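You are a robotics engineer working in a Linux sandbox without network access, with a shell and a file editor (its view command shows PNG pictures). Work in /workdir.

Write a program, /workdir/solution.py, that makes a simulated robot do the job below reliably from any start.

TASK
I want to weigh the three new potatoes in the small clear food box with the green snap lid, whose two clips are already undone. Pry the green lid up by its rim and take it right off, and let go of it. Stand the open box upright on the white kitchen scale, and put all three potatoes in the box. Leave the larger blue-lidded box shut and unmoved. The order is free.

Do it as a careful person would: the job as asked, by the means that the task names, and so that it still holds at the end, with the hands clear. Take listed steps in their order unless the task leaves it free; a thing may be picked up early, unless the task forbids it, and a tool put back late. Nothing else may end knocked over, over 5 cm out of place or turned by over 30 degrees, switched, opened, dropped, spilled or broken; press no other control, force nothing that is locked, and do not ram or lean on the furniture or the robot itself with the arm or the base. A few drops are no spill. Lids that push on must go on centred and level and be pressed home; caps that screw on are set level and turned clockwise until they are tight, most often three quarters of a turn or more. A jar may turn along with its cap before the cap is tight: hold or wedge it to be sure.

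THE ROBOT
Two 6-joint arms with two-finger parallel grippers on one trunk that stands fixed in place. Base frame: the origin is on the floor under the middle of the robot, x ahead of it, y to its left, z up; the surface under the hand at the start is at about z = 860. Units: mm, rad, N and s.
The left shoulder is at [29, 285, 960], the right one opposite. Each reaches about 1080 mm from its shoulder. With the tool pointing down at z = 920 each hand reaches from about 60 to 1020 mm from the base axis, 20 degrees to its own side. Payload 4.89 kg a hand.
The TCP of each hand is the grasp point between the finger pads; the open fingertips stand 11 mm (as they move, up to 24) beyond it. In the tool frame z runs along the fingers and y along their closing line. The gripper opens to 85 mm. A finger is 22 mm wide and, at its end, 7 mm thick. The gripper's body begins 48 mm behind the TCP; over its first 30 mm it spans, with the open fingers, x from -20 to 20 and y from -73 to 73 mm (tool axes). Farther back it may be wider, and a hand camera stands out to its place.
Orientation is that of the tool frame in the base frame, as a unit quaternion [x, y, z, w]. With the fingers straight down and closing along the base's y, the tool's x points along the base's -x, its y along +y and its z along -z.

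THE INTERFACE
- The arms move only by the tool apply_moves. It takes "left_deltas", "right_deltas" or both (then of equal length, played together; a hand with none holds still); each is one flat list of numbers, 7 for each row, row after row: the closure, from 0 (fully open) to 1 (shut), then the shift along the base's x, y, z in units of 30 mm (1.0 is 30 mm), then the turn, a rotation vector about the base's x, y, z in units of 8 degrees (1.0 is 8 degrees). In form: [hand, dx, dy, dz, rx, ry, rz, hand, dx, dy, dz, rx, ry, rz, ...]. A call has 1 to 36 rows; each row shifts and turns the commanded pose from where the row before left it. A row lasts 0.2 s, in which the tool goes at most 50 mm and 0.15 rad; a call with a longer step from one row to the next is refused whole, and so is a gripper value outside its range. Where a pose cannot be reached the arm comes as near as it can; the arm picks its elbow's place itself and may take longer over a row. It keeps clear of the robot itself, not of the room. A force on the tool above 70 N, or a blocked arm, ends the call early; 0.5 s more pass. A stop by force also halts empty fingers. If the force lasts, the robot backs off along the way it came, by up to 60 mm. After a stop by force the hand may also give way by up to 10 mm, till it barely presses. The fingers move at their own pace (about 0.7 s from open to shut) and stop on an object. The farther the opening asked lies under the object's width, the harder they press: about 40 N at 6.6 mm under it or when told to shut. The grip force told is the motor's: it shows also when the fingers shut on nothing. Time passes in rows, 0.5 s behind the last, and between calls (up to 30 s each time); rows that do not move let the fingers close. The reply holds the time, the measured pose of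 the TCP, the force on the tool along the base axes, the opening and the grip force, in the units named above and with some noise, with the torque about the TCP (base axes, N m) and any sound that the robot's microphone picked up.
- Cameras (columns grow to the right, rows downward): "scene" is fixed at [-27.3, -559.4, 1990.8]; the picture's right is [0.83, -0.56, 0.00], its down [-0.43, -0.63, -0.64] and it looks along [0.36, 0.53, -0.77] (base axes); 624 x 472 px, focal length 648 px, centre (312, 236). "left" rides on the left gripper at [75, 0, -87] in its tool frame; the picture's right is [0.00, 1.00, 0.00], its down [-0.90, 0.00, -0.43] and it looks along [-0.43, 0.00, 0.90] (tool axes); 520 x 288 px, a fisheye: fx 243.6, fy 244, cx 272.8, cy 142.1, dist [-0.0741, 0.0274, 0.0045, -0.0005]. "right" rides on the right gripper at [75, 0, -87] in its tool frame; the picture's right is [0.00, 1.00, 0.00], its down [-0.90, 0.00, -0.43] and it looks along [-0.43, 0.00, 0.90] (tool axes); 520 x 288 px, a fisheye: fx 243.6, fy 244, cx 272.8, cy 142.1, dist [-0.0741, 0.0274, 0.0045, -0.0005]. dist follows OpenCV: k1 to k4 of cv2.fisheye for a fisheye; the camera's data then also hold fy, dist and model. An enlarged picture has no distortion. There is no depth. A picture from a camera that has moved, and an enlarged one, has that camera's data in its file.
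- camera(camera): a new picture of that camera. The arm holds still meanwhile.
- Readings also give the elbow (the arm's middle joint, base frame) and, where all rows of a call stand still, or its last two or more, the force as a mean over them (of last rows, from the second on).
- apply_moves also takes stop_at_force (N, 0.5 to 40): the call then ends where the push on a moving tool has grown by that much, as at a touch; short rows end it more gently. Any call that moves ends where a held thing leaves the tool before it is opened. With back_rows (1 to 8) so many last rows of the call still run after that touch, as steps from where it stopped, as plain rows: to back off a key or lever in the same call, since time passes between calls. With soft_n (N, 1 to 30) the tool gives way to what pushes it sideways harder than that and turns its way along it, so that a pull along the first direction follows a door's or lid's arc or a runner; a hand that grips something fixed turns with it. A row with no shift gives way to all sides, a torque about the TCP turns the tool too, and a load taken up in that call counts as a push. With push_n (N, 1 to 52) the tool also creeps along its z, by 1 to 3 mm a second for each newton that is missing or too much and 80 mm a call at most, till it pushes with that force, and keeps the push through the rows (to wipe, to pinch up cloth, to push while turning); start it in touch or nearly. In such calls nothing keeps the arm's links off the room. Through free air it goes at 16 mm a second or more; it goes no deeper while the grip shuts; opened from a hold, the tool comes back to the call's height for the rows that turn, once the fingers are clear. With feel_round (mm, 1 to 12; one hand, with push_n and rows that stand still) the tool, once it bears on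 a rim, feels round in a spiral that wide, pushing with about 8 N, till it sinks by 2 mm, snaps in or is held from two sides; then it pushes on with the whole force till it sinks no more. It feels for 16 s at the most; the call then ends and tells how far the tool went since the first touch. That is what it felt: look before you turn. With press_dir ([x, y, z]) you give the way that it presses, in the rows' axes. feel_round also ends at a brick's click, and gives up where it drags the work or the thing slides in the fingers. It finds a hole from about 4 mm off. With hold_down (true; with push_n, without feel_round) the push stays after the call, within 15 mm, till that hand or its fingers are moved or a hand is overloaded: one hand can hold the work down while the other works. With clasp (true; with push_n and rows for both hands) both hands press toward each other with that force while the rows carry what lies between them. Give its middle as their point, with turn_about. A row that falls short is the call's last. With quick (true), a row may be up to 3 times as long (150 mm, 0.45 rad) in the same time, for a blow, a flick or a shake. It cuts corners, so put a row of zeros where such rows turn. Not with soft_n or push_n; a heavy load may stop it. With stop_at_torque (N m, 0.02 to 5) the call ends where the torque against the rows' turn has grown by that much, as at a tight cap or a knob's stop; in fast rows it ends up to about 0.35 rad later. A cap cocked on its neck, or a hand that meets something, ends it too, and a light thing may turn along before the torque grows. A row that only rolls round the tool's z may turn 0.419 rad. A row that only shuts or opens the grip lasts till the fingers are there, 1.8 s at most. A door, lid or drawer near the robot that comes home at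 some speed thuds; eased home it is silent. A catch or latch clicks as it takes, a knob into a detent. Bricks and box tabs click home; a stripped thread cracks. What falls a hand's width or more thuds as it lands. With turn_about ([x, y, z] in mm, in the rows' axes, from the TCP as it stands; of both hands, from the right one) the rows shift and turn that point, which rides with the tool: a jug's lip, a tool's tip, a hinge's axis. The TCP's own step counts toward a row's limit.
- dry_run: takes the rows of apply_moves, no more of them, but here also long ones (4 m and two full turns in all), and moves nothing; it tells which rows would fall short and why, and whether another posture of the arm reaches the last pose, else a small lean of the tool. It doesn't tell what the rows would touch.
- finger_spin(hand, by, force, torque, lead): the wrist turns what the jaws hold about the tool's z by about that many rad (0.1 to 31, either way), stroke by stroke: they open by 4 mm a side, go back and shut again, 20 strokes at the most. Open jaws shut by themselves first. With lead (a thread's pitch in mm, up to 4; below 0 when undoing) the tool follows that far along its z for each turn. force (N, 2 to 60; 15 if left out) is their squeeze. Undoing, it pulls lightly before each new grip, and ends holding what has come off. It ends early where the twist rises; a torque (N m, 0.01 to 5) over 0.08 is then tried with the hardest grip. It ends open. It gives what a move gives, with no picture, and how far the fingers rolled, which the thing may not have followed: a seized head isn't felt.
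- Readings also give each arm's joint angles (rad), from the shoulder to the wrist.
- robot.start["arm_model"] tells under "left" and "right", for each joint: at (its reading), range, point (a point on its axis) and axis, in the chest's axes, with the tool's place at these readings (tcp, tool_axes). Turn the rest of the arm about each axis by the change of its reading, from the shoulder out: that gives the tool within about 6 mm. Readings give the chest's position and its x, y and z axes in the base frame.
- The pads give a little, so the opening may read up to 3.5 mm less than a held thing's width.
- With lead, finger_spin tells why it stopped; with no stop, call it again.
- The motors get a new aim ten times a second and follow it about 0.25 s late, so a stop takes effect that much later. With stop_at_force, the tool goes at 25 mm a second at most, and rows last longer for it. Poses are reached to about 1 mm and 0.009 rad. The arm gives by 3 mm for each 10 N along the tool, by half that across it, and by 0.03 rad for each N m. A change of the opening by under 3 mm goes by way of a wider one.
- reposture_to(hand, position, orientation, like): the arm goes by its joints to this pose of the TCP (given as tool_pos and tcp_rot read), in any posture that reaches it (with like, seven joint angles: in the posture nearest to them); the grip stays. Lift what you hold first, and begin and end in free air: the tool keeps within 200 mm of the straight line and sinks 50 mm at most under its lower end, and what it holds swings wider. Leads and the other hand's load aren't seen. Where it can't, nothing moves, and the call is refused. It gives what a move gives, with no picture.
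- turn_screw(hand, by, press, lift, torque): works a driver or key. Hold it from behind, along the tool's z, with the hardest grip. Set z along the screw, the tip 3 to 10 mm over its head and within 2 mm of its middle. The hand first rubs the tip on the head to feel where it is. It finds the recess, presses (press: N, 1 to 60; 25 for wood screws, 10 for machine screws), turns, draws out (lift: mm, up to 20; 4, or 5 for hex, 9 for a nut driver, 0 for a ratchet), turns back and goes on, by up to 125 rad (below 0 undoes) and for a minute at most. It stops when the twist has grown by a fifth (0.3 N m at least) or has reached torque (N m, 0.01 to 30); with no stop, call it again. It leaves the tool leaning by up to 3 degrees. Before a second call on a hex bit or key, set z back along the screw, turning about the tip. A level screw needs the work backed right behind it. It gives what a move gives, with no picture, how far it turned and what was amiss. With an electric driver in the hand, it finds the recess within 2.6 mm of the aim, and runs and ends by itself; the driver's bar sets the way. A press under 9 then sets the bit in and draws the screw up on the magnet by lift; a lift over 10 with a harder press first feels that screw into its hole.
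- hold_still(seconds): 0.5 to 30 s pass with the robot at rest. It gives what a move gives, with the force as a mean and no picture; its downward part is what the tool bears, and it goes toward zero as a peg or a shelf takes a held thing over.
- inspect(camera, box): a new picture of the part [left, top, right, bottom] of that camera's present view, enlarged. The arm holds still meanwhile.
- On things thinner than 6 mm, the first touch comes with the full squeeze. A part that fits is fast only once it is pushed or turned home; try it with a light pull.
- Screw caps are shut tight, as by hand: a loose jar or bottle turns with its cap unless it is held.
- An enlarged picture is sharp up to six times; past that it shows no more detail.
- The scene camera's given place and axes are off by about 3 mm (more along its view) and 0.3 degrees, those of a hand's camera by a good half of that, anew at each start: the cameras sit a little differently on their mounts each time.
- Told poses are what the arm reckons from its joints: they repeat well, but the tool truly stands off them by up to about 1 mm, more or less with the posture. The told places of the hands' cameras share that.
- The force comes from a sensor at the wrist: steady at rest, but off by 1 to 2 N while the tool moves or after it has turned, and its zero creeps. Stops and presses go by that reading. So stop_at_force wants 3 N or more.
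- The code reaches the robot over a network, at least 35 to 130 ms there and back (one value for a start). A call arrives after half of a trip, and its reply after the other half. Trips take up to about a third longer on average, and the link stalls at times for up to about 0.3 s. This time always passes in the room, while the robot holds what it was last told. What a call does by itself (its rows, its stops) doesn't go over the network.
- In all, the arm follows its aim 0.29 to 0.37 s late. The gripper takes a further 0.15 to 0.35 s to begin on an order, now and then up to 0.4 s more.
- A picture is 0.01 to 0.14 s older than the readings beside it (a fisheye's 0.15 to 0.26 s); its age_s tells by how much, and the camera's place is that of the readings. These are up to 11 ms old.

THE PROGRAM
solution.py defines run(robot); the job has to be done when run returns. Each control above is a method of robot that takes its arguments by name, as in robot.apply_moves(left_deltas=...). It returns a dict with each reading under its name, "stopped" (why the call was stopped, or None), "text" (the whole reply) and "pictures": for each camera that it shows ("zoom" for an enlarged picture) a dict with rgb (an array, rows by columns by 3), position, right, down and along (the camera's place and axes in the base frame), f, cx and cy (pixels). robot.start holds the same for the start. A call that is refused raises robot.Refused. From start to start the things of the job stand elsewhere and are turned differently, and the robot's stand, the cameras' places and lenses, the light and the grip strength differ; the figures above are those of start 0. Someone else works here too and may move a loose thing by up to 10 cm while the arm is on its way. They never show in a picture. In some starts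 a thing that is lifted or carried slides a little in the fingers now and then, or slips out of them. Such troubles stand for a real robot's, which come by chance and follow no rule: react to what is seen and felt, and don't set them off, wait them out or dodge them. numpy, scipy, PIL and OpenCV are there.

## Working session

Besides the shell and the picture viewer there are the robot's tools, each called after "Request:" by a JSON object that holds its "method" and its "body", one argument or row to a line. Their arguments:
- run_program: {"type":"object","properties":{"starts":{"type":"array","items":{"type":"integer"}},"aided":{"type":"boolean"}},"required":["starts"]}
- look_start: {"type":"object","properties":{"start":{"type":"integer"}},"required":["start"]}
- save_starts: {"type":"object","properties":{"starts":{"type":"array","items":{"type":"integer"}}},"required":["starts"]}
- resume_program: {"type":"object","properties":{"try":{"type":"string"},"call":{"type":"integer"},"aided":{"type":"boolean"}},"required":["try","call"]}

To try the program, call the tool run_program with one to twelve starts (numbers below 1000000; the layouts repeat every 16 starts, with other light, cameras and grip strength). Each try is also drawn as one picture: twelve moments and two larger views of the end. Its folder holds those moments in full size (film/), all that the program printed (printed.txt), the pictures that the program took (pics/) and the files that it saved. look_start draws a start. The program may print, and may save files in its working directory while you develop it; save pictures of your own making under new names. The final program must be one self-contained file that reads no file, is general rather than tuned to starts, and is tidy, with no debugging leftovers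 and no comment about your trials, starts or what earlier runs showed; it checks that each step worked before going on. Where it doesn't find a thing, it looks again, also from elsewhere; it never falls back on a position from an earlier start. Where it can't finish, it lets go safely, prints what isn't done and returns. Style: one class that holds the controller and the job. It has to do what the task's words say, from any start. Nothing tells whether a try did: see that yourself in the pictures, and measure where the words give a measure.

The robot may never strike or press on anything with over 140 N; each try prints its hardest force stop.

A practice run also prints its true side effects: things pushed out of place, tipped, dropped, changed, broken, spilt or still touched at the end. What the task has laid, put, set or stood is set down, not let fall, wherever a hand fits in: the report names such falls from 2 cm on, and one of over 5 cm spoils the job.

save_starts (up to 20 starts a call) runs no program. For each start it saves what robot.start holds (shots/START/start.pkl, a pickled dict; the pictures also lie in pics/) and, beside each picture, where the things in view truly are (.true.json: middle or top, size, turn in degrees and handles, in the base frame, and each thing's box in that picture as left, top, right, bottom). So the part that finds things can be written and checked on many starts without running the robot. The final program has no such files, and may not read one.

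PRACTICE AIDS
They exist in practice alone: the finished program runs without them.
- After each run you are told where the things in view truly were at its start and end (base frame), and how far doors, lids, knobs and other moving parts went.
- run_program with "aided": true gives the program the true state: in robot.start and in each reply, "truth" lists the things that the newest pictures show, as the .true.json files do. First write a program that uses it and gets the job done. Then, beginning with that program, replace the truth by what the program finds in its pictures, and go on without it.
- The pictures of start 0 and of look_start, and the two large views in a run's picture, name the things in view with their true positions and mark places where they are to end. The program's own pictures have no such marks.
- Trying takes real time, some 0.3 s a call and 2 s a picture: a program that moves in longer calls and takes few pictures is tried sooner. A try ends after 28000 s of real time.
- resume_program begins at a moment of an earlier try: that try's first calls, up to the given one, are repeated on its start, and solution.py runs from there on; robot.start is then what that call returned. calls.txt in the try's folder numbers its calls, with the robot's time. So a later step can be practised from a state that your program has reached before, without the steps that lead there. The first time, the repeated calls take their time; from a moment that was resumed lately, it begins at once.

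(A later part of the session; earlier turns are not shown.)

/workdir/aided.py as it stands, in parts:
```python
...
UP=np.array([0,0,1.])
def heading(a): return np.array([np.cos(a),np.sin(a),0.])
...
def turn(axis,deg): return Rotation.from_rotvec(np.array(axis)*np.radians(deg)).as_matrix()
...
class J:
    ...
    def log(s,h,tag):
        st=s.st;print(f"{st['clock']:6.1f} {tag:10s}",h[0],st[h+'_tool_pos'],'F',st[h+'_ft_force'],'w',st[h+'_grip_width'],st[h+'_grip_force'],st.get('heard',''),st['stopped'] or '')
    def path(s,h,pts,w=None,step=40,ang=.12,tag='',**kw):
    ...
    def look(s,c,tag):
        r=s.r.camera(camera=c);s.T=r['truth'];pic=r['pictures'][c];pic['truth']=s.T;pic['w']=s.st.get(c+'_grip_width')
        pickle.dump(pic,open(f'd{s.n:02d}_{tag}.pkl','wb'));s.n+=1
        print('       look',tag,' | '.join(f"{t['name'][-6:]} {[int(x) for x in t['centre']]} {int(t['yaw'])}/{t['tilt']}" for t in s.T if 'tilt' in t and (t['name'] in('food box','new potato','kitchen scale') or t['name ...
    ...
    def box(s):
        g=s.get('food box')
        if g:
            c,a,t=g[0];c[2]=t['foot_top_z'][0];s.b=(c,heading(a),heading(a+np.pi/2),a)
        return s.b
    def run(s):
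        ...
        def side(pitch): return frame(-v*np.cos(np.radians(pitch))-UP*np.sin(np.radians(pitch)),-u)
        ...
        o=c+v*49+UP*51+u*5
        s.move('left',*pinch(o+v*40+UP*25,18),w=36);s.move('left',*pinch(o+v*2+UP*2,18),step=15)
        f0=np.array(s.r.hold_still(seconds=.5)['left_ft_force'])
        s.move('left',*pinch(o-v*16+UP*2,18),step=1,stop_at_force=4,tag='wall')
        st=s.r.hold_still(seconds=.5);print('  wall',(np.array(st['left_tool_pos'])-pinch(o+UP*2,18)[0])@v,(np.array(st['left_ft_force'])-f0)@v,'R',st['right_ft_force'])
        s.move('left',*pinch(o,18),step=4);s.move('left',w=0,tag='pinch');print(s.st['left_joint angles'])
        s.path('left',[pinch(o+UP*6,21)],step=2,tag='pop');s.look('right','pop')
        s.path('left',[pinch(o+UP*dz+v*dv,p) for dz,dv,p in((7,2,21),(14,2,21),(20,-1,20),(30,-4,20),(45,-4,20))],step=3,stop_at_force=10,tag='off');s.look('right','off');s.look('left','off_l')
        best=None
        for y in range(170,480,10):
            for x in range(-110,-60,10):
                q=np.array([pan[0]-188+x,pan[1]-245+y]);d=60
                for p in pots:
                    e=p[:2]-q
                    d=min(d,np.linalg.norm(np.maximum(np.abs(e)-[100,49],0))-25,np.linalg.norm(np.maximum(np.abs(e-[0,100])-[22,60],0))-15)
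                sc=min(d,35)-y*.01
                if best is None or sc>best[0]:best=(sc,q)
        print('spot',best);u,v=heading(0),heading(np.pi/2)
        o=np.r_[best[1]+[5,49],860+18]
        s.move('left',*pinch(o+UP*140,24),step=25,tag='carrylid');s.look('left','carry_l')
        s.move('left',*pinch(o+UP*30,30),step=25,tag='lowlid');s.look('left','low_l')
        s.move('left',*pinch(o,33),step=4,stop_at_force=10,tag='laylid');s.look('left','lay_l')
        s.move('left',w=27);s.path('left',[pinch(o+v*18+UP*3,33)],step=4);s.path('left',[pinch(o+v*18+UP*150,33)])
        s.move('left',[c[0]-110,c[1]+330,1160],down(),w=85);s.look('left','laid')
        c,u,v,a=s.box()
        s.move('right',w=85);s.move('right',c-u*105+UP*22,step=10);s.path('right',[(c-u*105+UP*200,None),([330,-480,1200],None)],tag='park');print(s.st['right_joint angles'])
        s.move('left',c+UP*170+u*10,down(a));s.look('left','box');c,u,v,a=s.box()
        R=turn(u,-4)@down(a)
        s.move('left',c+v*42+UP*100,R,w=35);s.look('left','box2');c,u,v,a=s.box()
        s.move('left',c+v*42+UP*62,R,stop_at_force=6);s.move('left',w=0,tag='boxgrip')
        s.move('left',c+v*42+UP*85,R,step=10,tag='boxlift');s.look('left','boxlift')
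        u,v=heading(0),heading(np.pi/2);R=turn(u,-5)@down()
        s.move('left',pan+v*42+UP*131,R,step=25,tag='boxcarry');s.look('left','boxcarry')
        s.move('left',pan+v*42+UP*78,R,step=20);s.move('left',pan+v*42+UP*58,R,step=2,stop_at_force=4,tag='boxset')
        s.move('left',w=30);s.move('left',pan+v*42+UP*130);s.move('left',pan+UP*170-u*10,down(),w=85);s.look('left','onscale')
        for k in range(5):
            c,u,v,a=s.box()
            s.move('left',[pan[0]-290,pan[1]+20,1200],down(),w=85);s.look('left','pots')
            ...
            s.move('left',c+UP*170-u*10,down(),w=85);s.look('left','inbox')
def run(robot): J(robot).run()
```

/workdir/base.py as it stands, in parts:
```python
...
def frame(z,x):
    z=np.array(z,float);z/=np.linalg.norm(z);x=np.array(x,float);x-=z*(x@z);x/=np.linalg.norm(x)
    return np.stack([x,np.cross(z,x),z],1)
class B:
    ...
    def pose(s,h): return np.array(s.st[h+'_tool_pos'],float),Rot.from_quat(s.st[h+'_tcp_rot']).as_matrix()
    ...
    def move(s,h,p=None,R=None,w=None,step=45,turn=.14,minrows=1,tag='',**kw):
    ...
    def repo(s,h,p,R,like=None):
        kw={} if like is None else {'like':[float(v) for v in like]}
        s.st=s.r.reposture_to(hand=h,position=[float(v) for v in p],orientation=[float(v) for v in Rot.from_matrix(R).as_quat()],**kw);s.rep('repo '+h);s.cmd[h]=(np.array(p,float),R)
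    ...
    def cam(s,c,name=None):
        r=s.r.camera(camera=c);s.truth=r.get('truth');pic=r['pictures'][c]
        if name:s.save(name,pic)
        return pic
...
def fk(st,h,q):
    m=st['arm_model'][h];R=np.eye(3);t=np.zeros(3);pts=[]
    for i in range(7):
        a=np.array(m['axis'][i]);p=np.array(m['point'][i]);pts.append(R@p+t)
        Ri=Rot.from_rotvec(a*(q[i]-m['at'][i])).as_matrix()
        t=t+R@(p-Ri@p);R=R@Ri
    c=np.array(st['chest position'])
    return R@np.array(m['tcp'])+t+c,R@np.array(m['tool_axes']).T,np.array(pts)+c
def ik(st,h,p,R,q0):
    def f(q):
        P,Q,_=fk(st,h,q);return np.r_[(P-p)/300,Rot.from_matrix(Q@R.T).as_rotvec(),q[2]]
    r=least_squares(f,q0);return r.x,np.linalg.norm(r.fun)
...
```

View /tmp/m.png

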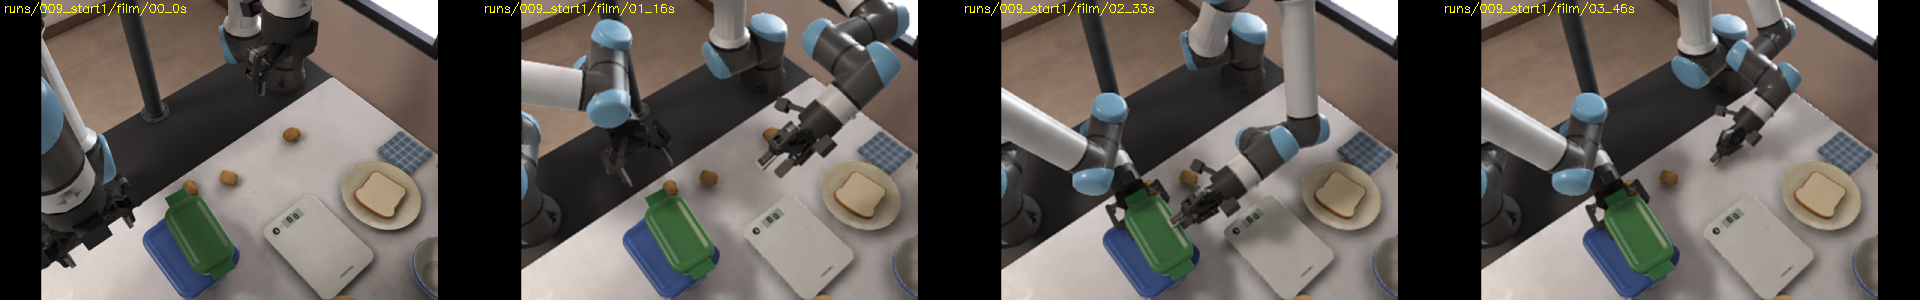

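```bash
cd /workdir; cat > e8.py <<'E'
def run(robot):
    b=B(robot);S=robot.start;b.hs=[]
    c=np.array([400,-100,924.]);u=np.array([1.,0,0]);v=np.array([0,1.,0]);Z=np.array([0,0,1.])
    o=c+v*49+Z*51+u*5
    def pinch(o,pitch,depth=8):
        t=np.radians(pitch);R=frame(-v*np.cos(t)-Z*np.sin(t),-u)
        return o+R[:,2]*(depth-24)+R[:,1]*8.7*np.sign(R[2,1]),R
    b.move('left',*pinch(o+v*90+Z*170,40))
    b.repo('left',*pinch(o+v*90+Z*150,15),like=[.1,0,0,2,-.3,-.4,-2.9]);print(b.st['left_joint angles'])
    b.move('left',*pinch(o+v*30+Z*8,10),w=32);print(b.st['left_joint angles'])
    b.move('left',*pinch(o,10),step=6)
    b.move('left',w=0)
    for i,(dz,dv,a) in enumerate([(0,0,10),(5.5,0,13),(5.5,0,9),(5.5,0,5),(5.5,0,2),(5.5,0,-1),(6,3,-1),(6,8,-1),(20,9,2),(40,9,10),(40,9,10),(40,9,10)]):
        b.move('left',*pinch(o+Z*dz+v*dv,a),minrows=2,tag=f'{dz,dv,a}')
        st=robot.hold_still(seconds=.5 if i<10 else 5)
        print('   L',st['left_ft_force'],st['left_grip_width'],'R',st['right_ft_force'],st['left_joint angles'][4:])
        b.cam('right',f'p{i}');print('   ',[(t['centre'],t['tilt'],t['foot_top_z']) for t in b.truth if 'tilt' in t and (t['name']=='food box' or t['name']=='lid' and t['size'][0]<180)])
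E
cat base.py e8.py > solution.py
```

```text
(no output)
```

Request:
{"method": "resume_program", "body": {
  "try": "003_start8",
  "call": 15,
  "aided": true
}}

```text
start 8: the program ran to its end; ended at 64 s after 41 calls; force stops 0; side effects: food box is still touched; food box/cap is still touched; picture: runs/010_start8/film.png
truly, at the start (base frame, mm): food box middle [400.0, -100.0, 954.0], turned -180.0 degrees; kitchen scale pan top [588.0, 145.0, 878.0], turned -90.0 degrees; new potato middle [242.0, -27.0, 877.0], turned 144.0 degrees; food box top [400.0, -100.0, 928.0], turned -180.0 degrees; new potato middle [236.0, 165.0, 877.0], turned -40.0 degrees; new potato middle [383.0, 230.0, 876.0], turned -103.0 degrees; green-lidded food box clip middle [498.0, -100.0, 989.0], turned to 100.0 degrees (shut 0.0, open 100.0); lid middle [400.0, -100.0, 983.0], turned -180.0 degrees; measuring jug middle [535.0, -295.0, 932.0], turned -90.0 degrees; toaster lever middle [711.0, -130.0, 986.0], slid to -0.0 (shut 0.0, open 76.0); green-lidded food box clip middle [302.0, -100.0, 989.0], turned to 100.0 degrees (shut 0.0, open 100.0); sandwich box clip middle [495.0, -100.0, 912.0], turned to 0.0 degrees (shut 0.0, open 100.0); kitchen scale middle [570.0, 145.0, 869.0], turned -90.0 degrees; lid middle [400.0, -100.0, 919.0], turned -180.0 degrees; slice of bread middle [580.0, 366.0, 873.0]; toaster browning dial middle [602.0, -160.0, 898.0], turned to 100.0 degrees (shut 0.0, open 250.0)
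truly, at the end (base frame, mm): food box middle [402.0, -95.0, 969.0], turned -179.0 degrees; kitchen scale pan top [588.0, 145.0, 878.0], turned -90.0 degrees; new potato middle [242.0, -27.0, 877.0], turned 144.0 degrees; food box top [406.0, -93.0, 943.0], turned -179.0 degrees; new potato middle [236.0, 165.0, 877.0], turned -40.0 degrees; new potato middle [404.0, 230.0, 876.0], turned -101.0 degrees; lid middle [400.0, -100.0, 919.0], turned -180.0 degrees; lid middle [401.0, -98.0, 1013.0], turned -179.0 degrees; sandwich box middle [400.0, -100.0, 890.0], turned -180.0 degrees; green-lidded food box clip middle [303.0, -100.0, 1018.0], turned to 99.7 degrees (shut 0.0, open 100.0); green-lidded food box clip middle [499.0, -98.0, 1018.0], turned to 99.7 degrees (shut 0.0, open 100.0); sandwich box clip middle [495.0, -100.0, 912.0], turned to 0.0 degrees (shut 0.0, open 100.0); kitchen scale tare button middle [484.0, 90.0, 879.0], slid to -0.0 (shut 0.0, open 2.0); toaster cancel button middle [605.0, -100.0, 898.0], slid to -0.0 (shut 0.0, open 2.0); toaster browning dial middle [602.0, -160.0, 898.0], turned to 100.0 degrees (shut 0.0, open 250.0); measuring jug middle [535.0, -295.0, 932.0], turned -90.0 degrees
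truly, parts that move: green-lidded food box clip turns from 0 (shut) to 100 (open) degrees: 100 at the start, 99.9 to 100 on the way, 99.9 at the end; toaster lever slides from 0 (shut) to 76 (open) mm: -0 at the start, -0 to -0 on the way, -0 at the end; green-lidded food box clip turns from 0 (shut) to 100 (open) degrees: 100 at the start, 99.9 to 100 on the way, 99.9 at the end; sandwich box clip turns from 0 (shut) to 100 (open) degrees: 0 at the start, 0 to 0 on the way, 0 at the end; toaster browning dial turns from 0 (shut) to 250 (open) degrees: 100 at the start, 100 to 100 on the way, 100 at the end; kitchen scale tare button slides from 0 (shut) to 2 (open) mm: -0 at the start, -0 to -0 on the way, -0 at the end; toaster cancel button slides from 0 (shut) to 2 (open) mm: -0 at the start, -0 to -0 on the way, -0 at the end; green-lidded food box clip turns from 0 (shut) to 100 (open) degrees: 100 at the start, 100 to 100 on the way, 100 at the end
5, 0, 5) t 34.8 STOP stopped in row 2 (left hand): the arm was blocked (forearm on something outside); the commanded pose is now the measured one []
   L [-4.9, -0.3, -1.2] 17.1 R [1.0, 0.0, -0.4] [4.002, 0.251, 1.117]
    [([401.0, -100.0, 956.0], 1, [925.0, 988.0]), ([401.0, -101.0, 987.0], 3, [976.0, 998.0])]
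-- (5.5, 0, 2) t 37.1 STOP stopped in row 2 (left hand): the arm was blocked (forearm on something outside); the commanded pose is now the measured one []
   L [-5.0, 0.2, -2.1] 17.1 R [0.5, 0.0, 0.1] [4.016, 0.251, 1.124]
    [([401.0, -100.0, 957.0], 1, [925.0, 990.0]), ([401.0, -101.0, 989.0], 3, [977.0, 1000.0])]
-- (5.5, 0, -1) t 39.3 STOP stopped in row 2 (left hand): the arm was blocked (forearm on something outside); the commanded pose is now the measured one []
   L [-4.2, -0.5, -1.2] 17.1 R [-0.2, -0.2, 0.0] [4.021, 0.251, 1.129]
    [([401.0, -100.0, 958.0], 2, [925.0, 991.0]), ([401.0, -101.0, 989.0], 3, [978.0, 1001.0])]
-- (6, 3, -1) t 41.5 STOP stopped in row 2 (left hand): the arm was blocked (forearm on something outside); the commanded pose is now the measured one []
   L [-4.9, -0.3, -2.7] 17.1 R [0.6, 0.0, 2.0] [4.023, 0.251, 1.129]
    [([402.0, -100.0, 958.0], 2, [925.0, 992.0]), ([401.0, -101.0, 990.0], 3, [978.0, 1002.0])]
-- (6, 8, -1) t 43.7 STOP stopped in row 2 (left hand): the arm was blocked (forearm on something outside); the commanded pose is now the measured one []
   L [-4.2, -0.4, -2.2] 17.1 R [0.2, -0.1, 0.4] [4.03, 0.251, 1.134]
    [([402.0, -100.0, 959.0], 2, [926.0, 993.0]), ([402.0, -101.0, 991.0], 3, [979.0, 1003.0])]
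-- (20, 9, 2) t 46.0 STOP stopped in row 2 (left hand): the arm was blocked (forearm on something outside); the commanded pose is now the measured one []
   L [-3.6, 0.2, -4.3] 17.1 R [-0.8, -1.2, 2.9] [4.068, 0.251, 1.168]
    [([402.0, -99.0, 962.0], 3, [927.0, 997.0]), ([401.0, -100.0, 995.0], 2, [982.0, 1007.0])]
-- (40, 9, 10) t 48.4   []
   L [-9.5, -14.2, -32.4] 18.0 R [5.4, 13.9, 30.3] [3.62, 0.293, 0.867]
    [([404.0, -93.0, 976.0], 10, [931.0, 1021.0]), ([401.0, -97.0, 1008.0], 7, [989.0, 1028.0])]
-- (40, 9, 10) t 50.8   []
   L [-9.8, -13.2, -30.9] 18.9 R [5.4, 12.5, 28.9] [3.604, 0.291, 0.857]
    [([404.0, -94.0, 977.0], 10, [930.0, 1023.0]), ([400.0, -97.0, 1009.0], 8, [988.0, 1030.0])]
-- (40, 9, 10) t 57.7   []
   L [-4.5, -10.2, -4.0] 16.8 R [0.8, 9.2, 2.7] [3.606, 0.276, 0.888]
    [([402.0, -95.0, 969.0], 8, [925.0, 1012.0]), ([401.0, -98.0, 1013.0], 11, [995.0, 1030.0])]
```

```bash
cd /workdir; head -16 runs/010_start8/printed.txt | cut -c1-200; cat > k.py <<'E'
from base import *
np.set_printoptions(precision=2,suppress=True,linewidth=200)
S=pickle.load(open('shots/8/start.pkl','rb'))
u=np.array([1.,0,0]);v=np.array([0,1.,0]);Z=np.array([0,0,1.])
for c in ([400,-100,924.],[500,-200,924.]):
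  o=c+v*49+Z*51+u*5
  for dv,dz,pitch in((90,150,15),(30,8,10),(0,0,10),(0,5,3),(8,6,-3)):
    t=np.radians(pitch);R=frame(-v*np.cos(t)-Z*np.sin(t),-u);p=o+v*dv+Z*dz+R[:,2]*(8-24)+Z*8.7
    for q0 in([.1,0,0,2,2.8,.4,.3],[.1,0,0,2,-.3,-.4,-2.9]):
        q,e=ik(S,'left',p,R,q0);print(dv,dz,pitch,q,round(e,4),fk(S,'left',q)[2][4])
E
python3 k.py
```

```text
-- left t 19.8   []
-- repo left t 21.2   []
[0.0, -0.257, 0.0, 2.276, 2.007, 0.262, -0.012]
-- left t 22.8   []
[0.15, 0.426, 0.0, 2.414, 3.541, 0.236, 0.719]
-- left t 24.7   []
-- left t 26.3   []
-- (0, 0, 10) t 27.4   []
   L [-3.9, 0.6, 0.8] 18.0 R [0.1, -0.1, 0.1] [3.777, 0.286, 0.937]
    [([400.0, -100.0, 954.0], 0, [924.0, 985.0]), ([400.0, -100.0, 983.0], 0, [975.0, 992.0])]
-- (5.5, 0, 13) t 29.9   ['heard: pop']
   L [-3.6, -0.3, -2.4] 17.7 R [0.6, 0.4, 2.9] [3.604, 0.319, 0.829]
    [([400.0, -100.0, 955.0], 1, [924.0, 986.0]), ([401.0, -101.0, 985.0], 3, [974.0, 997.0])]
-- (5.5, 0, 9) t 32.2   []
   L [-3.8, 0.3, -5.0] 17.1 R [0.3, -0.3, 4.5] [3.798, 0.281, 0.96]
    [([400.0, -100.0, 955.0], 1, [924.0, 986.0]), ([401.0, -101.0, 986.0], 3, [975.0, 997.0])]
90 150 15 [-0.01 -0.26  0.    2.28  1.99  0.26 -0.02] 0.0 [ 304.18  414.7  1202.92]
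90 150 15 [-0.01  0.22 -0.    1.81 -1.13 -0.26 -3.17] 0.0 [ 504.11  416.01 1198.03]
30 8 10 [0.15 0.43 0.   2.41 3.54 0.23 0.71] 0.0 [347.82 370.14 972.37]
30 8 10 [ 0.15  0.36  0.    1.93 -0.16 -0.23 -2.43] 0.0 [ 499.61  347.53 1100.63]
0 0 10 [0.23 0.53 0.   2.33 3.77 0.28 0.92] 0.0 [373.23 340.84 949.91]
0 0 10 [ 0.23  0.35 -0.    1.92  0.03 -0.28 -2.22] 0.0 [ 493.74  313.13 1107.11]
0 5 3 [0.22 0.69 0.   2.22 4.25 0.22 1.34] 0.0 [409.23 335.9  905.04]
0 5 3 [ 0.22  0.29 -0.    2.04  0.51 -0.22 -1.8 ] 0.0 [ 455.48  325.71 1099.37]
8 6 -3 [ 0.2   0.79 -0.    2.09  4.71  0.2   1.83] 0.0 [455.14 334.28 879.58]
8 6 -3 [ 0.2   0.24 -0.    2.2   1.13 -0.2  -1.31] 0.0 [ 404.44  344.41 1072.8 ]
90 150 15 [0.21 0.22 0.   2.   2.88 0.33 0.69] 0.0 [ 454.21  329.   1139.13]
90 150 15 [ 0.21  0.44  0.    1.35 -0.7  -0.33 -2.45] 0.0 [ 608.69  296.13 1261.84]
30 8 10 [0.32 0.68 0.   1.94 3.68 0.36 1.08] 0.0 [497.72 269.24 949.5 ]
30 8 10 [ 0.32  0.55 -0.    1.55  0.02 -0.36 -2.06] 0.0 [ 591.41  238.56 1123.52]
0 0 10 [0.37 0.74 0.   1.87 3.72 0.41 1.15] 0.0 [510.25 237.43 938.6 ]
0 0 10 [ 0.37  0.58  0.    1.51  0.07 -0.41 -1.99] 0.0 [ 591.85  205.72 1118.43]
0 5 3 [0.36 0.84 0.   1.78 4.04 0.37 1.43] 0.0 [536.67 230.61 903.27]
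0 5 3 [ 0.36  0.54 -0.    1.63  0.46 -0.37 -1.71] 0.0 [ 563.93  220.25 1101.14]
8 6 -3 [0.35 0.93 0.   1.69 4.33 0.35 1.71] 0.0 [562.71 228.88 877.32]
8 6 -3 [ 0.35  0.52 -0.    1.76  0.86 -0.35 -1.43] 0.0 [ 534.49  239.25 1075.06]
```

```bash
cd /workdir; python3 - <<'E'
s=open('e8.py').read()
s=s.replace("""    b.repo('left',*pinch(o+v*90+Z*150,15),like=[.1,0,0,2,-.3,-.4,-2.9]);print(b.st['left_joint angles'])
""","""    p,R=pinch(o+v*90+Z*150,10);R=Rot.from_rotvec([0,0,.4]).as_matrix()@R
    b.repo('left',p,R,like=[.1,.2,0,2,.1,-.5,-1.9]);print(b.st['left_joint angles'])
    assert b.st['left_joint angles'][5]<0
""").replace("(5.5,0,13),(5.5,0,9),(5.5,0,5),(5.5,0,2),(5.5,0,-1),(6,3,-1),(6,8,-1)","(2,0,11),(3,0,12),(4,0,12.5),(5,0,13),(4.5,0,9),(4.5,0,5),(4.5,0,2),(4.5,0,-1),(4.5,0,-4),(5,3,-4),(5,8,-4)").replace("i<10","i<14").replace(",st['left_joint angles'][4:])",")")
open('e8.py','w').write(s)
E
cat base.py e8.py > solution.py
```

```text
(no output)
```

Request:
{"method": "resume_program", "body": {
  "try": "003_start8",
  "call": 15,
  "aided": true
}}

```text
start 8: the program ran to its end; ended at 76 s after 53 calls; force stops 0; side effects: food box is still touched; food box/cap is still touched; picture: runs/011_start8/film.png
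truly, at the start (base frame, mm): food box middle [400.0, -100.0, 954.0], turned -180.0 degrees; kitchen scale pan top [588.0, 145.0, 878.0], turned -90.0 degrees; new potato middle [242.0, -27.0, 877.0], turned 144.0 degrees; food box top [400.0, -100.0, 928.0], turned -180.0 degrees; new potato middle [236.0, 165.0, 877.0], turned -40.0 degrees; new potato middle [383.0, 230.0, 876.0], turned -103.0 degrees; green-lidded food box clip middle [498.0, -100.0, 989.0], turned to 100.0 degrees (shut 0.0, open 100.0); lid middle [400.0, -100.0, 983.0], turned -180.0 degrees; measuring jug middle [535.0, -295.0, 932.0], turned -90.0 degrees; toaster lever middle [711.0, -130.0, 986.0], slid to -0.0 (shut 0.0, open 76.0); green-lidded food box clip middle [302.0, -100.0, 989.0], turned to 100.0 degrees (shut 0.0, open 100.0); sandwich box clip middle [495.0, -100.0, 912.0], turned to 0.0 degrees (shut 0.0, open 100.0); kitchen scale middle [570.0, 145.0, 869.0], turned -90.0 degrees; lid middle [400.0, -100.0, 919.0], turned -180.0 degrees; slice of bread middle [580.0, 366.0, 873.0]; toaster browning dial middle [602.0, -160.0, 898.0], turned to 100.0 degrees (shut 0.0, open 250.0)
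truly, at the end (base frame, mm): food box middle [401.0, -100.0, 954.0], turned -180.0 degrees; kitchen scale pan top [588.0, 145.0, 878.0], turned -90.0 degrees; new potato middle [242.0, -27.0, 877.0], turned 144.0 degrees; food box top [401.0, -100.0, 928.0], turned -180.0 degrees; new potato middle [236.0, 165.0, 877.0], turned -40.0 degrees; new potato middle [383.0, 230.0, 876.0], turned -103.0 degrees; lid middle [400.0, -100.0, 919.0], turned -180.0 degrees; lid middle [401.0, -92.0, 1020.0], turned -180.0 degrees; sandwich box middle [400.0, -100.0, 890.0], turned -180.0 degrees; green-lidded food box clip middle [303.0, -93.0, 1025.0], turned to 99.6 degrees (shut 0.0, open 100.0); green-lidded food box clip middle [499.0, -92.0, 1025.0], turned to 99.6 degrees (shut 0.0, open 100.0); sandwich box clip middle [495.0, -100.0, 912.0], turned to 0.0 degrees (shut 0.0, open 100.0); kitchen scale tare button middle [484.0, 90.0, 879.0], slid to -0.0 (shut 0.0, open 2.0); toaster cancel button middle [605.0, -100.0, 898.0], slid to -0.0 (shut 0.0, open 2.0); toaster browning dial middle [602.0, -160.0, 898.0], turned to 100.0 degrees (shut 0.0, open 250.0); measuring jug middle [535.0, -295.0, 932.0], turned -90.0 degrees
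truly, parts that move: green-lidded food box clip turns from 0 (shut) to 100 (open) degrees: 100 at the start, 99.9 to 100 on the way, 99.9 at the end; toaster lever slides from 0 (shut) to 76 (open) mm: -0 at the start, -0 to -0 on the way, -0 at the end; green-lidded food box clip turns from 0 (shut) to 100 (open) degrees: 100 at the start, 99.9 to 100 on the way, 99.9 at the end; sandwich box clip turns from 0 (shut) to 100 (open) degrees: 0 at the start, 0 to 0 on the way, 0 at the end; toaster browning dial turns from 0 (shut) to 250 (open) degrees: 100 at the start, 100 to 100 on the way, 100 at the end; kitchen scale tare button slides from 0 (shut) to 2 (open) mm: -0 at the start, -0 to -0 on the way, -0 at the end; toaster cancel button slides from 0 (shut) to 2 (open) mm: -0 at the start, -0 to -0 on the way, -0 at the end; green-lidded food box clip turns from 0 (shut) to 100 (open) degrees: 99.9 at the start, 99.9 to 99.9 on the way, 99.9 at the end
, 3.7]
    [([401.0, -100.0, 955.0], 1, [924.0, 986.0]), ([401.0, -101.0, 984.0], 1, [975.0, 993.0])]
-- (3, 0, 12) t 34.6   ['heard: pop']
   L [-3.8, -0.6, 1.2] 17.7 R [0.2, 0.0, 2.4]
    [([400.0, -100.0, 954.0], 0, [924.0, 985.0]), ([401.0, -101.0, 984.0], 2, [974.0, 995.0])]
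-- (4, 0, 12.5) t 37.0   []
   L [-4.4, -0.2, -0.4] 17.7 R [0.4, -0.3, 2.2]
    [([401.0, -100.0, 954.0], 0, [924.0, 985.0]), ([401.0, -101.0, 985.0], 3, [974.0, 996.0])]
-- (5, 0, 13) t 39.4   []
   L [-3.6, -1.0, -1.9] 17.7 R [-0.1, -0.6, 3.2]
    [([400.0, -100.0, 955.0], 1, [924.0, 985.0]), ([400.0, -101.0, 985.0], 3, [974.0, 996.0])]
-- (4.5, 0, 9) t 41.8   []
   L [-2.3, 1.3, -4.4] 17.7 R [-1.6, -1.3, 3.8]
    [([400.0, -100.0, 955.0], 0, [924.0, 986.0]), ([400.0, -101.0, 986.0], 2, [976.0, 996.0])]
-- (4.5, 0, 5) t 44.2   []
   L [-3.6, 1.0, -4.9] 17.1 R [-0.3, -1.5, 3.5]
    [([400.0, -100.0, 955.0], 0, [924.0, 986.0]), ([400.0, -101.0, 988.0], 1, [979.0, 998.0])]
-- (4.5, 0, 2) t 46.6   []
   L [-4.4, -0.4, -5.1] 17.1 R [0.2, -0.8, 3.4]
    [([401.0, -100.0, 955.0], 0, [924.0, 986.0]), ([400.0, -100.0, 991.0], 4, [979.0, 1002.0])]
-- (4.5, 0, -1) t 49.0   []
   L [-4.3, 0.8, -5.7] 17.1 R [-0.5, -1.2, 4.3]
    [([401.0, -100.0, 955.0], 1, [924.0, 986.0]), ([400.0, -99.0, 993.0], 7, [979.0, 1007.0])]
-- (4.5, 0, -4) t 51.4   []
   L [-4.6, 0.2, -5.9] 17.1 R [0.2, -0.9, 4.6]
    [([401.0, -100.0, 955.0], 1, [924.0, 987.0]), ([400.0, -98.0, 995.0], 10, [979.0, 1012.0])]
-- (5, 3, -4) t 53.9   []
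   L [-3.8, -3.5, -6.5] 17.1 R [-0.5, 2.0, 4.7]
    [([400.0, -99.0, 955.0], 1, [924.0, 987.0]), ([400.0, -96.0, 995.0], 10, [979.0, 1012.0])]
-- (5, 8, -4) t 56.3   []
   L [-4.8, -0.5, -0.3] 17.1 R [0.0, -0.5, 1.9]
    [([400.0, -100.0, 954.0], 0, [924.0, 985.0]), ([400.0, -91.0, 996.0], 10, [980.0, 1013.0])]
-- (20, 9, 2) t 58.7   []
   L [-4.1, 0.0, -1.2] 17.1 R [-0.2, -0.9, 2.0]
    [([400.0, -100.0, 954.0], 0, [924.0, 985.0]), ([400.0, -91.0, 1007.0], 4, [995.0, 1019.0])]
-- (40, 9, 10) t 61.1   []
   L [-4.3, 0.2, -1.0] 17.1 R [-0.5, -0.9, 2.0]
    [([400.0, -100.0, 954.0], 0, [924.0, 985.0]), ([401.0, -92.0, 1020.0], 4, [1008.0, 1032.0])]
-- (40, 9, 10) t 63.5   []
   L [-4.2, 0.3, -1.0] 17.1 R [-0.3, -0.9, 2.3]
    [([401.0, -100.0, 954.0], 0, [924.0, 985.0]), ([401.0, -92.0, 1020.0], 4, [1008.0, 1032.0])]
-- (40, 9, 10) t 70.4   []
   L [-4.4, 0.1, -0.9] 17.1 R [-0.5, -1.0, 1.9]
    [([401.0, -100.0, 954.0], 0, [924.0, 985.0]), ([401.0, -92.0, 1020.0], 5, [1008.0, 1032.0])]
```

```bash
cd /workdir; python3 - <<'E'
s=open('aided.py').read()
i=s.index("        def pinch(o,pitch");j=s.index("        best=None")
s=s[:i]+'''        def pinch(o,pitch,depth=8):
            R=side(pitch);return o+R[:,2]*(depth-24)+R[:,1]*8.7*np.sign(R[2,1]),R
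        def repo(p,R):
            s.st=s.r.reposture_to(hand='left',position=p.tolist(),orientation=Rotation.from_matrix(R).as_quat().tolist(),like=[.2,.3,0,1.9,.5,0,-1.57]);s.aim['left']=(p,R);s.log('left','repo');q=s.st['left_joint angles'];print(q)
            assert np.sin(q[1]+q[3]-q[4])>0
        c,u,v,a=s.box()
        o=c+v*49+UP*51+u*5
        repo(*pinch(o+v*25+UP*110,6))
        s.move('left',*pinch(o+v*25+UP*4,10),w=32);s.look('left','prepinch')
        s.move('left',*pinch(o,10),step=5);s.move('left',w=0,tag='pinch');print(s.st['left_joint angles'])
        s.path('left',[pinch(o+UP*4.5,13)],step=2,tag='pop');s.look('right','pop')
        s.path('left',[pinch(o+UP*dz+v*dv,p) for dz,dv,p in((4,0,-1),(4,9,-1))],step=3,ang=.06,tag='slide');print(s.st['right_ft_force'])
        assert not s.path('left',[pinch(o+UP*dz+v*dv,p) for dz,dv,p in((20,10,0),(45,10,5))],step=5,stop_at_force=10,tag='off');s.look('right','off');s.look('left','off_l')
'''+s[j:]
s=s.replace("s.move('left',*pinch(o+UP*140,24),step=25,tag='carrylid')","repo(*pinch(o+UP*150,12))")
s=s.replace("print('spot',best);u,v=heading(0),heading(np.pi/2)","print('spot',best);u,v=heading(-.35),heading(np.pi/2-.35)")
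s=s.replace("o=np.r_[best[1]+[5,49],860+18]","o=np.r_[best[1],860+19]+u*5+v*49")
s=s.replace("e=p[:2]-q\n","e=turn(UP,20)[:2,:2]@(p[:2]-q)\n").replace("range(170,480,10)","range(200,560,10)").replace("range(-110,-60,10)","range(-110,-50,10)")
s=s.replace("pinch(o+UP*30,30)","pinch(o+UP*35,26)").replace("pinch(o,33)","pinch(o,32)")
s=s.replace("s.move('left',c+v*42+UP*62,R,stop_at_force=6)","assert not s.move('left',c+v*42+UP*62,R,stop_at_force=6)")
s=s.replace("st['stopped'] or '')","(st['stopped'] or '')[:70])")
s=s.replace("def run(robot): J(robot).run()","""def run(robot):
    import contextlib
    with open('log.txt','w') as f, contextlib.redirect_stdout(f): J(robot).run()""")
open('aided.py','w').write(s)
E
cp aided.py solution.py
```

```text
(no output)
```

Request:
{"method": "run_program", "body": {
  "starts": [3],
  "aided": true
}}

```text
start 3: the program crashed; ended at 38 s after 26 calls; force stops 0; side effects: food box is still touched; food box/cap is still touched; picture: runs/012_start3/film.png
truly, at the start (base frame, mm): food box middle [500.0, -100.0, 954.0], turned -180.0 degrees; kitchen scale pan top [688.0, 145.0, 878.0], turned -90.0 degrees; new potato middle [348.0, -73.0, 877.0], turned 27.0 degrees; new potato middle [463.0, 189.0, 877.0], turned 57.0 degrees; new potato middle [410.0, 300.0, 876.0], turned -163.0 degrees; green-lidded food box clip middle [402.0, -100.0, 989.0], turned to 100.0 degrees (shut 0.0, open 100.0); lid middle [500.0, -100.0, 983.0], turned -180.0 degrees; sandwich box clip middle [405.0, -100.0, 912.0], turned to 0.0 degrees (shut 0.0, open 100.0); green-lidded food box clip middle [598.0, -100.0, 989.0], turned to 100.0 degrees (shut 0.0, open 100.0); lid middle [500.0, -100.0, 919.0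], turned -180.0 degrees; kitchen scale tare button middle [584.0, 90.0, 879.0], slid to -0.0 (shut 0.0, open 2.0); slice of bread middle [680.0, 366.0, 873.0]; bread plate middle [680.0, 365.0, 870.0], turned 180.0 degrees; kitchen scale middle [670.0, 145.0, 869.0], turned -90.0 degrees; sandwich box middle [500.0, -100.0, 890.0], turned -180.0 degrees
truly, at the end (base frame, mm): food box middle [500.0, -95.0, 958.0], turned -179.0 degrees; kitchen scale pan top [688.0, 145.0, 878.0], turned -90.0 degrees; new potato middle [348.0, -73.0, 877.0], turned 27.0 degrees; food box top [500.0, -95.0, 932.0], turned -179.0 degrees; new potato middle [463.0, 189.0, 877.0], turned 57.0 degrees; new potato middle [410.0, 300.0, 876.0], turned -163.0 degrees; lid middle [500.0, -100.0, 919.0], turned -180.0 degrees; lid middle [500.0, -93.0, 995.0], turned -180.0 degrees; green-lidded food box clip middle [402.0, -93.0, 999.0], turned to 99.9 degrees (shut 0.0, open 100.0); sandwich box middle [500.0, -100.0, 890.0], turned -180.0 degrees; green-lidded food box clip middle [598.0, -92.0, 1001.0], turned to 99.9 degrees (shut 0.0, open 100.0); sandwich box clip middle [595.0, -100.0, 912.0], turned to 0.0 degrees (shut 0.0, open 100.0); kitchen scale tare button middle [584.0, 90.0, 879.0], slid to -0.0 (shut 0.0, open 2.0); measuring jug middle [635.0, -295.0, 932.0], turned -90.0 degrees; kitchen scale middle [670.0, 145.0, 869.0], turned -90.0 degrees; toaster lever middle [811.0, -130.0, 986.0], slid to -0.0 (shut 0.0, open 76.0)
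truly, parts that move: green-lidded food box clip turns from 0 (shut) to 100 (open) degrees: 100 at the start, 99.9 to 100 on the way, 99.9 at the end; sandwich box clip turns from 0 (shut) to 100 (open) degrees: 0 at the start, 0 to 0 on the way, 0 at the end; green-lidded food box clip turns from 0 (shut) to 100 (open) degrees: 100 at the start, 99.9 to 100 on the way, 99.9 at the end; kitchen scale tare button slides from 0 (shut) to 2 (open) mm: -0 at the start, -0 to -0 on the way, -0 at the end; sandwich box clip turns from 0 (shut) to 100 (open) degrees: 0 at the start, 0 to 0 on the way, 0 at the end; sandwich box clip turns from 0 (shut) to 100 (open) degrees: 0 at the start, 0 to 0 on the way, 0 at the end; toaster browning dial turns from 0 (shut) to 250 (open) degrees: 100 at the start, 100 to 100 on the way, 100 at the end; toaster lever slides from 0 (shut) to 76 (open) mm: -0 at the start, -0 to -0 on the way, -0 at the end
Traceback (most recent call last):
  File "solution.py", line 119, in run
    with open('log.txt','w') as f, contextlib.redirect_stdout(f): J(robot).run()
                                                                  ~~~~~~~~~~~~^^
  File "solution.py", line 69, in run
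    assert not s.path('left',[pinch(o+UP*dz+v*dv,p) for dz,dv,p in((20,10,0),(45,10,5))],step=5,stop_at_force=10,tag='off');s.look('right','off');s.look('left','off_l')
           ^^^^^^^^^^^^^^^^^^^^^^^^^^^^^^^^^^^^^^^^^^^^^^^^^^^^^^^^^^^^^^^^^^^^^^^^^^^^^^^^^^^^^^^^^^^^^^^^^^^^^^^^^^^^^^^^
AssertionError
```

```bash
cd /workdir; tail -16 runs/012_start3/log.txt | sed 's/| potato[^|]*//g; s/|  scale.*//' | cut -c1-200
```

```text
       look pre2 od box [500, -100, 954] -180/0 | lid [500, -100, 983] -180/0 
  22.0 insert     r [460.2, -100.1, 945.6] F [-1.1, 0.3, -0.2] w 85.2 0.1  
  24.0 hold       r [459.9, -100.2, 945.7] F [-0.4, -0.3, 0.4] w 77.6 34.2  
       look hold od box [500, -100, 954] -180/0 | lid [500, -100, 983] -180/0
  27.6 repo       l [505.2, -11.2, 1094.9] F [3.4, -2.7, 0.4] w 85.2 0.0  
[0.124, 0.41, 0.0, 1.562, -0.318, -0.166, -2.281]
  29.0            l [505.2, -11.4, 990.0] F [3.1, -2.6, 0.4] w 31.6 0.1  
       look prepinch od box [500, -100, 954] -180/0 | lid [500, -100, 983] -180/0 
  31.1            l [505.1, -37.1, 986.2] F [3.8, -2.0, 0.0] w 31.6 0.0  
  32.6 pinch      l [504.8, -36.9, 986.8] F [4.0, -2.3, 3.1] w 18.0 34.8  
[0.183, 0.552, 0.0, 1.62, -0.161, -0.251, -2.316]
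  34.0 pop        l [504.7, -37.3, 991.8] F [3.1, -2.0, -0.5] w 18.0 35.1 pop 
       look pop od box [500, -100, 954] -180/0 | lid [500, -100, 985] -180/3 
  36.7 slide      l [504.4, -29.5, 986.6] F [4.7, -11.2, -1.3] w 17.2 35.1  
[-1.1, 8.1, 0.2]
  38.1 off        l [504.5, -28.9, 991.4] F [-0.9, -0.5, -1.6] w 17.2 34.6  stopped in row 4 (left hand): the force on the tool changed by as much
```

```bash
cd /workdir; tail -5 runs/012_start3/calls.txt; cat > e9.py <<'E'
def run(robot):
    b=B(robot);S=robot.start;b.hs=[]
    c=np.array([500,-100,924.]);u=np.array([1.,0,0]);v=np.array([0,1.,0]);Z=np.array([0,0,1.])
    o=c+v*49+Z*51+u*5
    def pinch(o,pitch,depth=8):
        t=np.radians(pitch);R=frame(-v*np.cos(t)-Z*np.sin(t),-u)
        return o+R[:,2]*(depth-24)+R[:,1]*8.7*np.sign(R[2,1]),R
    b.cmd['left']=pinch(o+Z*4.5,13)
    for i,(dz,dv,a) in enumerate([(4,0,-1),(4,0,-4),(4,0,-7),(5,3,-7),(5,8,-7),(20,9,-2),(40,9,10),(40,9,10)]):
        b.move('left',*pinch(o+Z*dz+v*dv,a),minrows=2,turn=.06,tag=f'{dz,dv,a}')
        print(np.degrees(np.arcsin(-b.pose('left')[1][2,2])),b.pose('left')[0]-b.cmd['left'][0])
        st=robot.hold_still(seconds=.5 if i<7 else 5)
        print('   L',st['left_ft_force'],st['left_grip_width'],'R',st['right_ft_force'])
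        b.cam('right',f'p{i}');print('   ',[(t['centre'],t['tilt'],t['foot_top_z']) for t in b.truth if 'tilt' in t and (t['name']=='food box' or t['name']=='lid' and t['size'][0]<180)])
E
cat base.py e9.py > solution.py
```

```text
22 32.6 s apply_moves
23 34.0 s apply_moves
24 34.1 s camera
25 36.7 s apply_moves
26 38.1 s apply_moves
```

Request:
{"method": "resume_program", "body": {
  "try": "012_start3",
  "call": 24,
  "aided": true
}}

```text
start 3: the program ran to its end; ended at 59 s after 24 calls; force stops 0; side effects: food box is still touched; food box/cap is still touched; picture: runs/013_start3/film.png
truly, at the start (base frame, mm): food box middle [500.0, -100.0, 954.0], turned -180.0 degrees; kitchen scale pan top [688.0, 145.0, 878.0], turned -90.0 degrees; new potato middle [348.0, -73.0, 877.0], turned 27.0 degrees; new potato middle [463.0, 189.0, 877.0], turned 57.0 degrees; new potato middle [410.0, 300.0, 876.0], turned -163.0 degrees; green-lidded food box clip middle [402.0, -100.0, 989.0], turned to 100.0 degrees (shut 0.0, open 100.0); lid middle [500.0, -100.0, 983.0], turned -180.0 degrees; sandwich box clip middle [405.0, -100.0, 912.0], turned to 0.0 degrees (shut 0.0, open 100.0); green-lidded food box clip middle [598.0, -100.0, 989.0], turned to 100.0 degrees (shut 0.0, open 100.0); lid middle [500.0, -100.0, 919.0], turned -180.0 degrees; kitchen scale tare button middle [584.0, 90.0, 879.0], slid to -0.0 (shut 0.0, open 2.0); slice of bread middle [680.0, 366.0, 873.0]; bread plate middle [680.0, 365.0, 870.0], turned 180.0 degrees; kitchen scale middle [670.0, 145.0, 869.0], turned -90.0 degrees; sandwich box middle [500.0, -100.0, 890.0], turned -180.0 degrees
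truly, at the end (base frame, mm): food box middle [500.0, -100.0, 954.0], turned -180.0 degrees; kitchen scale pan top [688.0, 145.0, 878.0], turned -90.0 degrees; new potato middle [348.0, -73.0, 877.0], turned 27.0 degrees; food box top [500.0, -100.0, 928.0], turned -180.0 degrees; new potato middle [463.0, 189.0, 877.0], turned 57.0 degrees; new potato middle [410.0, 300.0, 876.0], turned -163.0 degrees; lid middle [500.0, -100.0, 919.0], turned -180.0 degrees; lid middle [501.0, -92.0, 1019.0], turned -180.0 degrees; sandwich box clip middle [405.0, -100.0, 912.0], turned to 0.0 degrees (shut 0.0, open 100.0); sandwich box middle [500.0, -100.0, 890.0], turned -180.0 degrees; green-lidded food box clip middle [403.0, -93.0, 1024.0], turned to 99.8 degrees (shut 0.0, open 100.0); green-lidded food box clip middle [599.0, -92.0, 1024.0], turned to 99.8 degrees (shut 0.0, open 100.0); sandwich box clip middle [595.0, -100.0, 912.0], turned to 0.0 degrees (shut 0.0, open 100.0); kitchen scale tare button middle [584.0, 90.0, 879.0], slid to -0.0 (shut 0.0, open 2.0); toaster browning dial middle [702.0, -160.0, 898.0], turned to 100.0 degrees (shut 0.0, open 250.0); measuring jug middle [635.0, -295.0, 932.0], turned -90.0 degrees
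truly, parts that move: green-lidded food box clip turns from 0 (shut) to 100 (open) degrees: 100 at the start, 99.9 to 100 on the way, 99.9 at the end; sandwich box clip turns from 0 (shut) to 100 (open) degrees: 0 at the start, 0 to 0 on the way, 0 at the end; green-lidded food box clip turns from 0 (shut) to 100 (open) degrees: 100 at the start, 99.9 to 100 on the way, 99.9 at the end; kitchen scale tare button slides from 0 (shut) to 2 (open) mm: -0 at the start, -0 to -0 on the way, -0 at the end; sandwich box clip turns from 0 (shut) to 100 (open) degrees: 0 at the start, 0 to 0 on the way, 0 at the end; sandwich box clip turns from 0 (shut) to 100 (open) degrees: 0 at the start, 0 to 0 on the way, 0 at the end; toaster browning dial turns from 0 (shut) to 250 (open) degrees: 100 at the start, 100 to 100 on the way, 100 at the end; toaster lever slides from 0 (shut) to 76 (open) mm: -0 at the start, -0 to -0 on the way, -0 at the end
-- (4, 0, -1) t 35.9   []
-0.9724631869724244 [-0.4        -0.14939906 -0.61943644]
   L [2.9, -2.9, -1.2] 17.2 R [0.7, -0.2, 0.4]
    [([500.0, -100.0, 954.0], 0, [924.0, 985.0]), ([500.0, -99.0, 992.0], 6, [978.0, 1005.0])]
-- (4, 0, -4) t 38.3   []
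-3.6482334615221506 [ 0.         -0.46790613 -0.36270366]
   L [3.6, -2.9, -1.8] 17.2 R [0.5, 0.6, 1.7]
    [([500.0, -100.0, 954.0], 0, [924.0, 985.0]), ([500.0, -98.0, 994.0], 9, [978.0, 1010.0])]
-- (4, 0, -7) t 41.0   []
-6.970812186195654 [ 0.         -0.14100171 -0.78524202]
   L [3.6, -3.6, -2.4] 17.2 R [0.3, 0.1, 0.8]
    [([500.0, -100.0, 955.0], 0, [924.0, 985.0]), ([500.0, -97.0, 996.0], 12, [978.0, 1014.0])]
-- (5, 3, -7) t 43.4   []
-6.809022921929174 [-0.4        -0.64100171 -1.18524202]
   L [3.7, -5.2, -4.4] 17.2 R [-0.7, 1.9, 3.2]
    [([500.0, -99.0, 955.0], 0, [925.0, 986.0]), ([500.0, -95.0, 997.0], 12, [979.0, 1015.0])]
-- (5, 8, -7) t 45.8   []
-6.970812186195654 [0.2        0.15899829 0.41475798]
   L [4.2, -2.5, -0.4] 17.2 R [0.1, 0.1, 0.0]
    [([500.0, -100.0, 954.0], 0, [924.0, 985.0]), ([500.0, -89.0, 998.0], 12, [980.0, 1017.0])]
-- (20, 9, -2) t 48.3   []
-1.9449524748659375 [ 0.5        -0.19387885 -0.13630825]
   L [3.4, -2.7, 0.0] 17.2 R [-0.2, 0.0, 0.1]
    [([500.0, -100.0, 954.0], 0, [924.0, 985.0]), ([501.0, -90.0, 1009.0], 7, [994.0, 1023.0])]
-- (40, 9, 10) t 51.1   []
10.13942259673058 [ 0.         -0.5461849   0.25380171]
   L [3.6, -2.3, -0.3] 17.2 R [-0.5, -0.7, 0.2]
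    [([500.0, -100.0, 954.0], 0, [924.0, 985.0]), ([501.0, -92.0, 1019.0], 5, [1006.0, 1032.0])]
-- (40, 9, 10) t 53.5   []
10.13942259673058 [ 0.1        -0.3461849   0.45380171]
   L [3.4, -2.2, -0.2] 17.2 R [-0.1, -0.7, 0.0]
    [([500.0, -100.0, 954.0], 0, [924.0, 985.0]), ([501.0, -92.0, 1019.0], 5, [1006.0, 1032.0])]
```

```bash
cd /workdir; python3 - <<'E'
s=open('aided.py').read()
s=s.replace("s.path('left',[pinch(o+UP*dz+v*dv,p) for dz,dv,p in((4,0,-1),(4,9,-1))],step=3,ang=.06,tag='slide')","s.path('left',[pinch(o+UP*3.5,-6.5)],ang=.06);s.path('left',[pinch(o+UP*3.5+v*9,-6.5)],step=3,tag='slide')")
s=s.replace("((20,10,0),(45,10,5))","((20,10,-6.5),(45,10,5))")
open('aided.py','w').write(s)
E
cp aided.py solution.py
```

```text
(no output)
```

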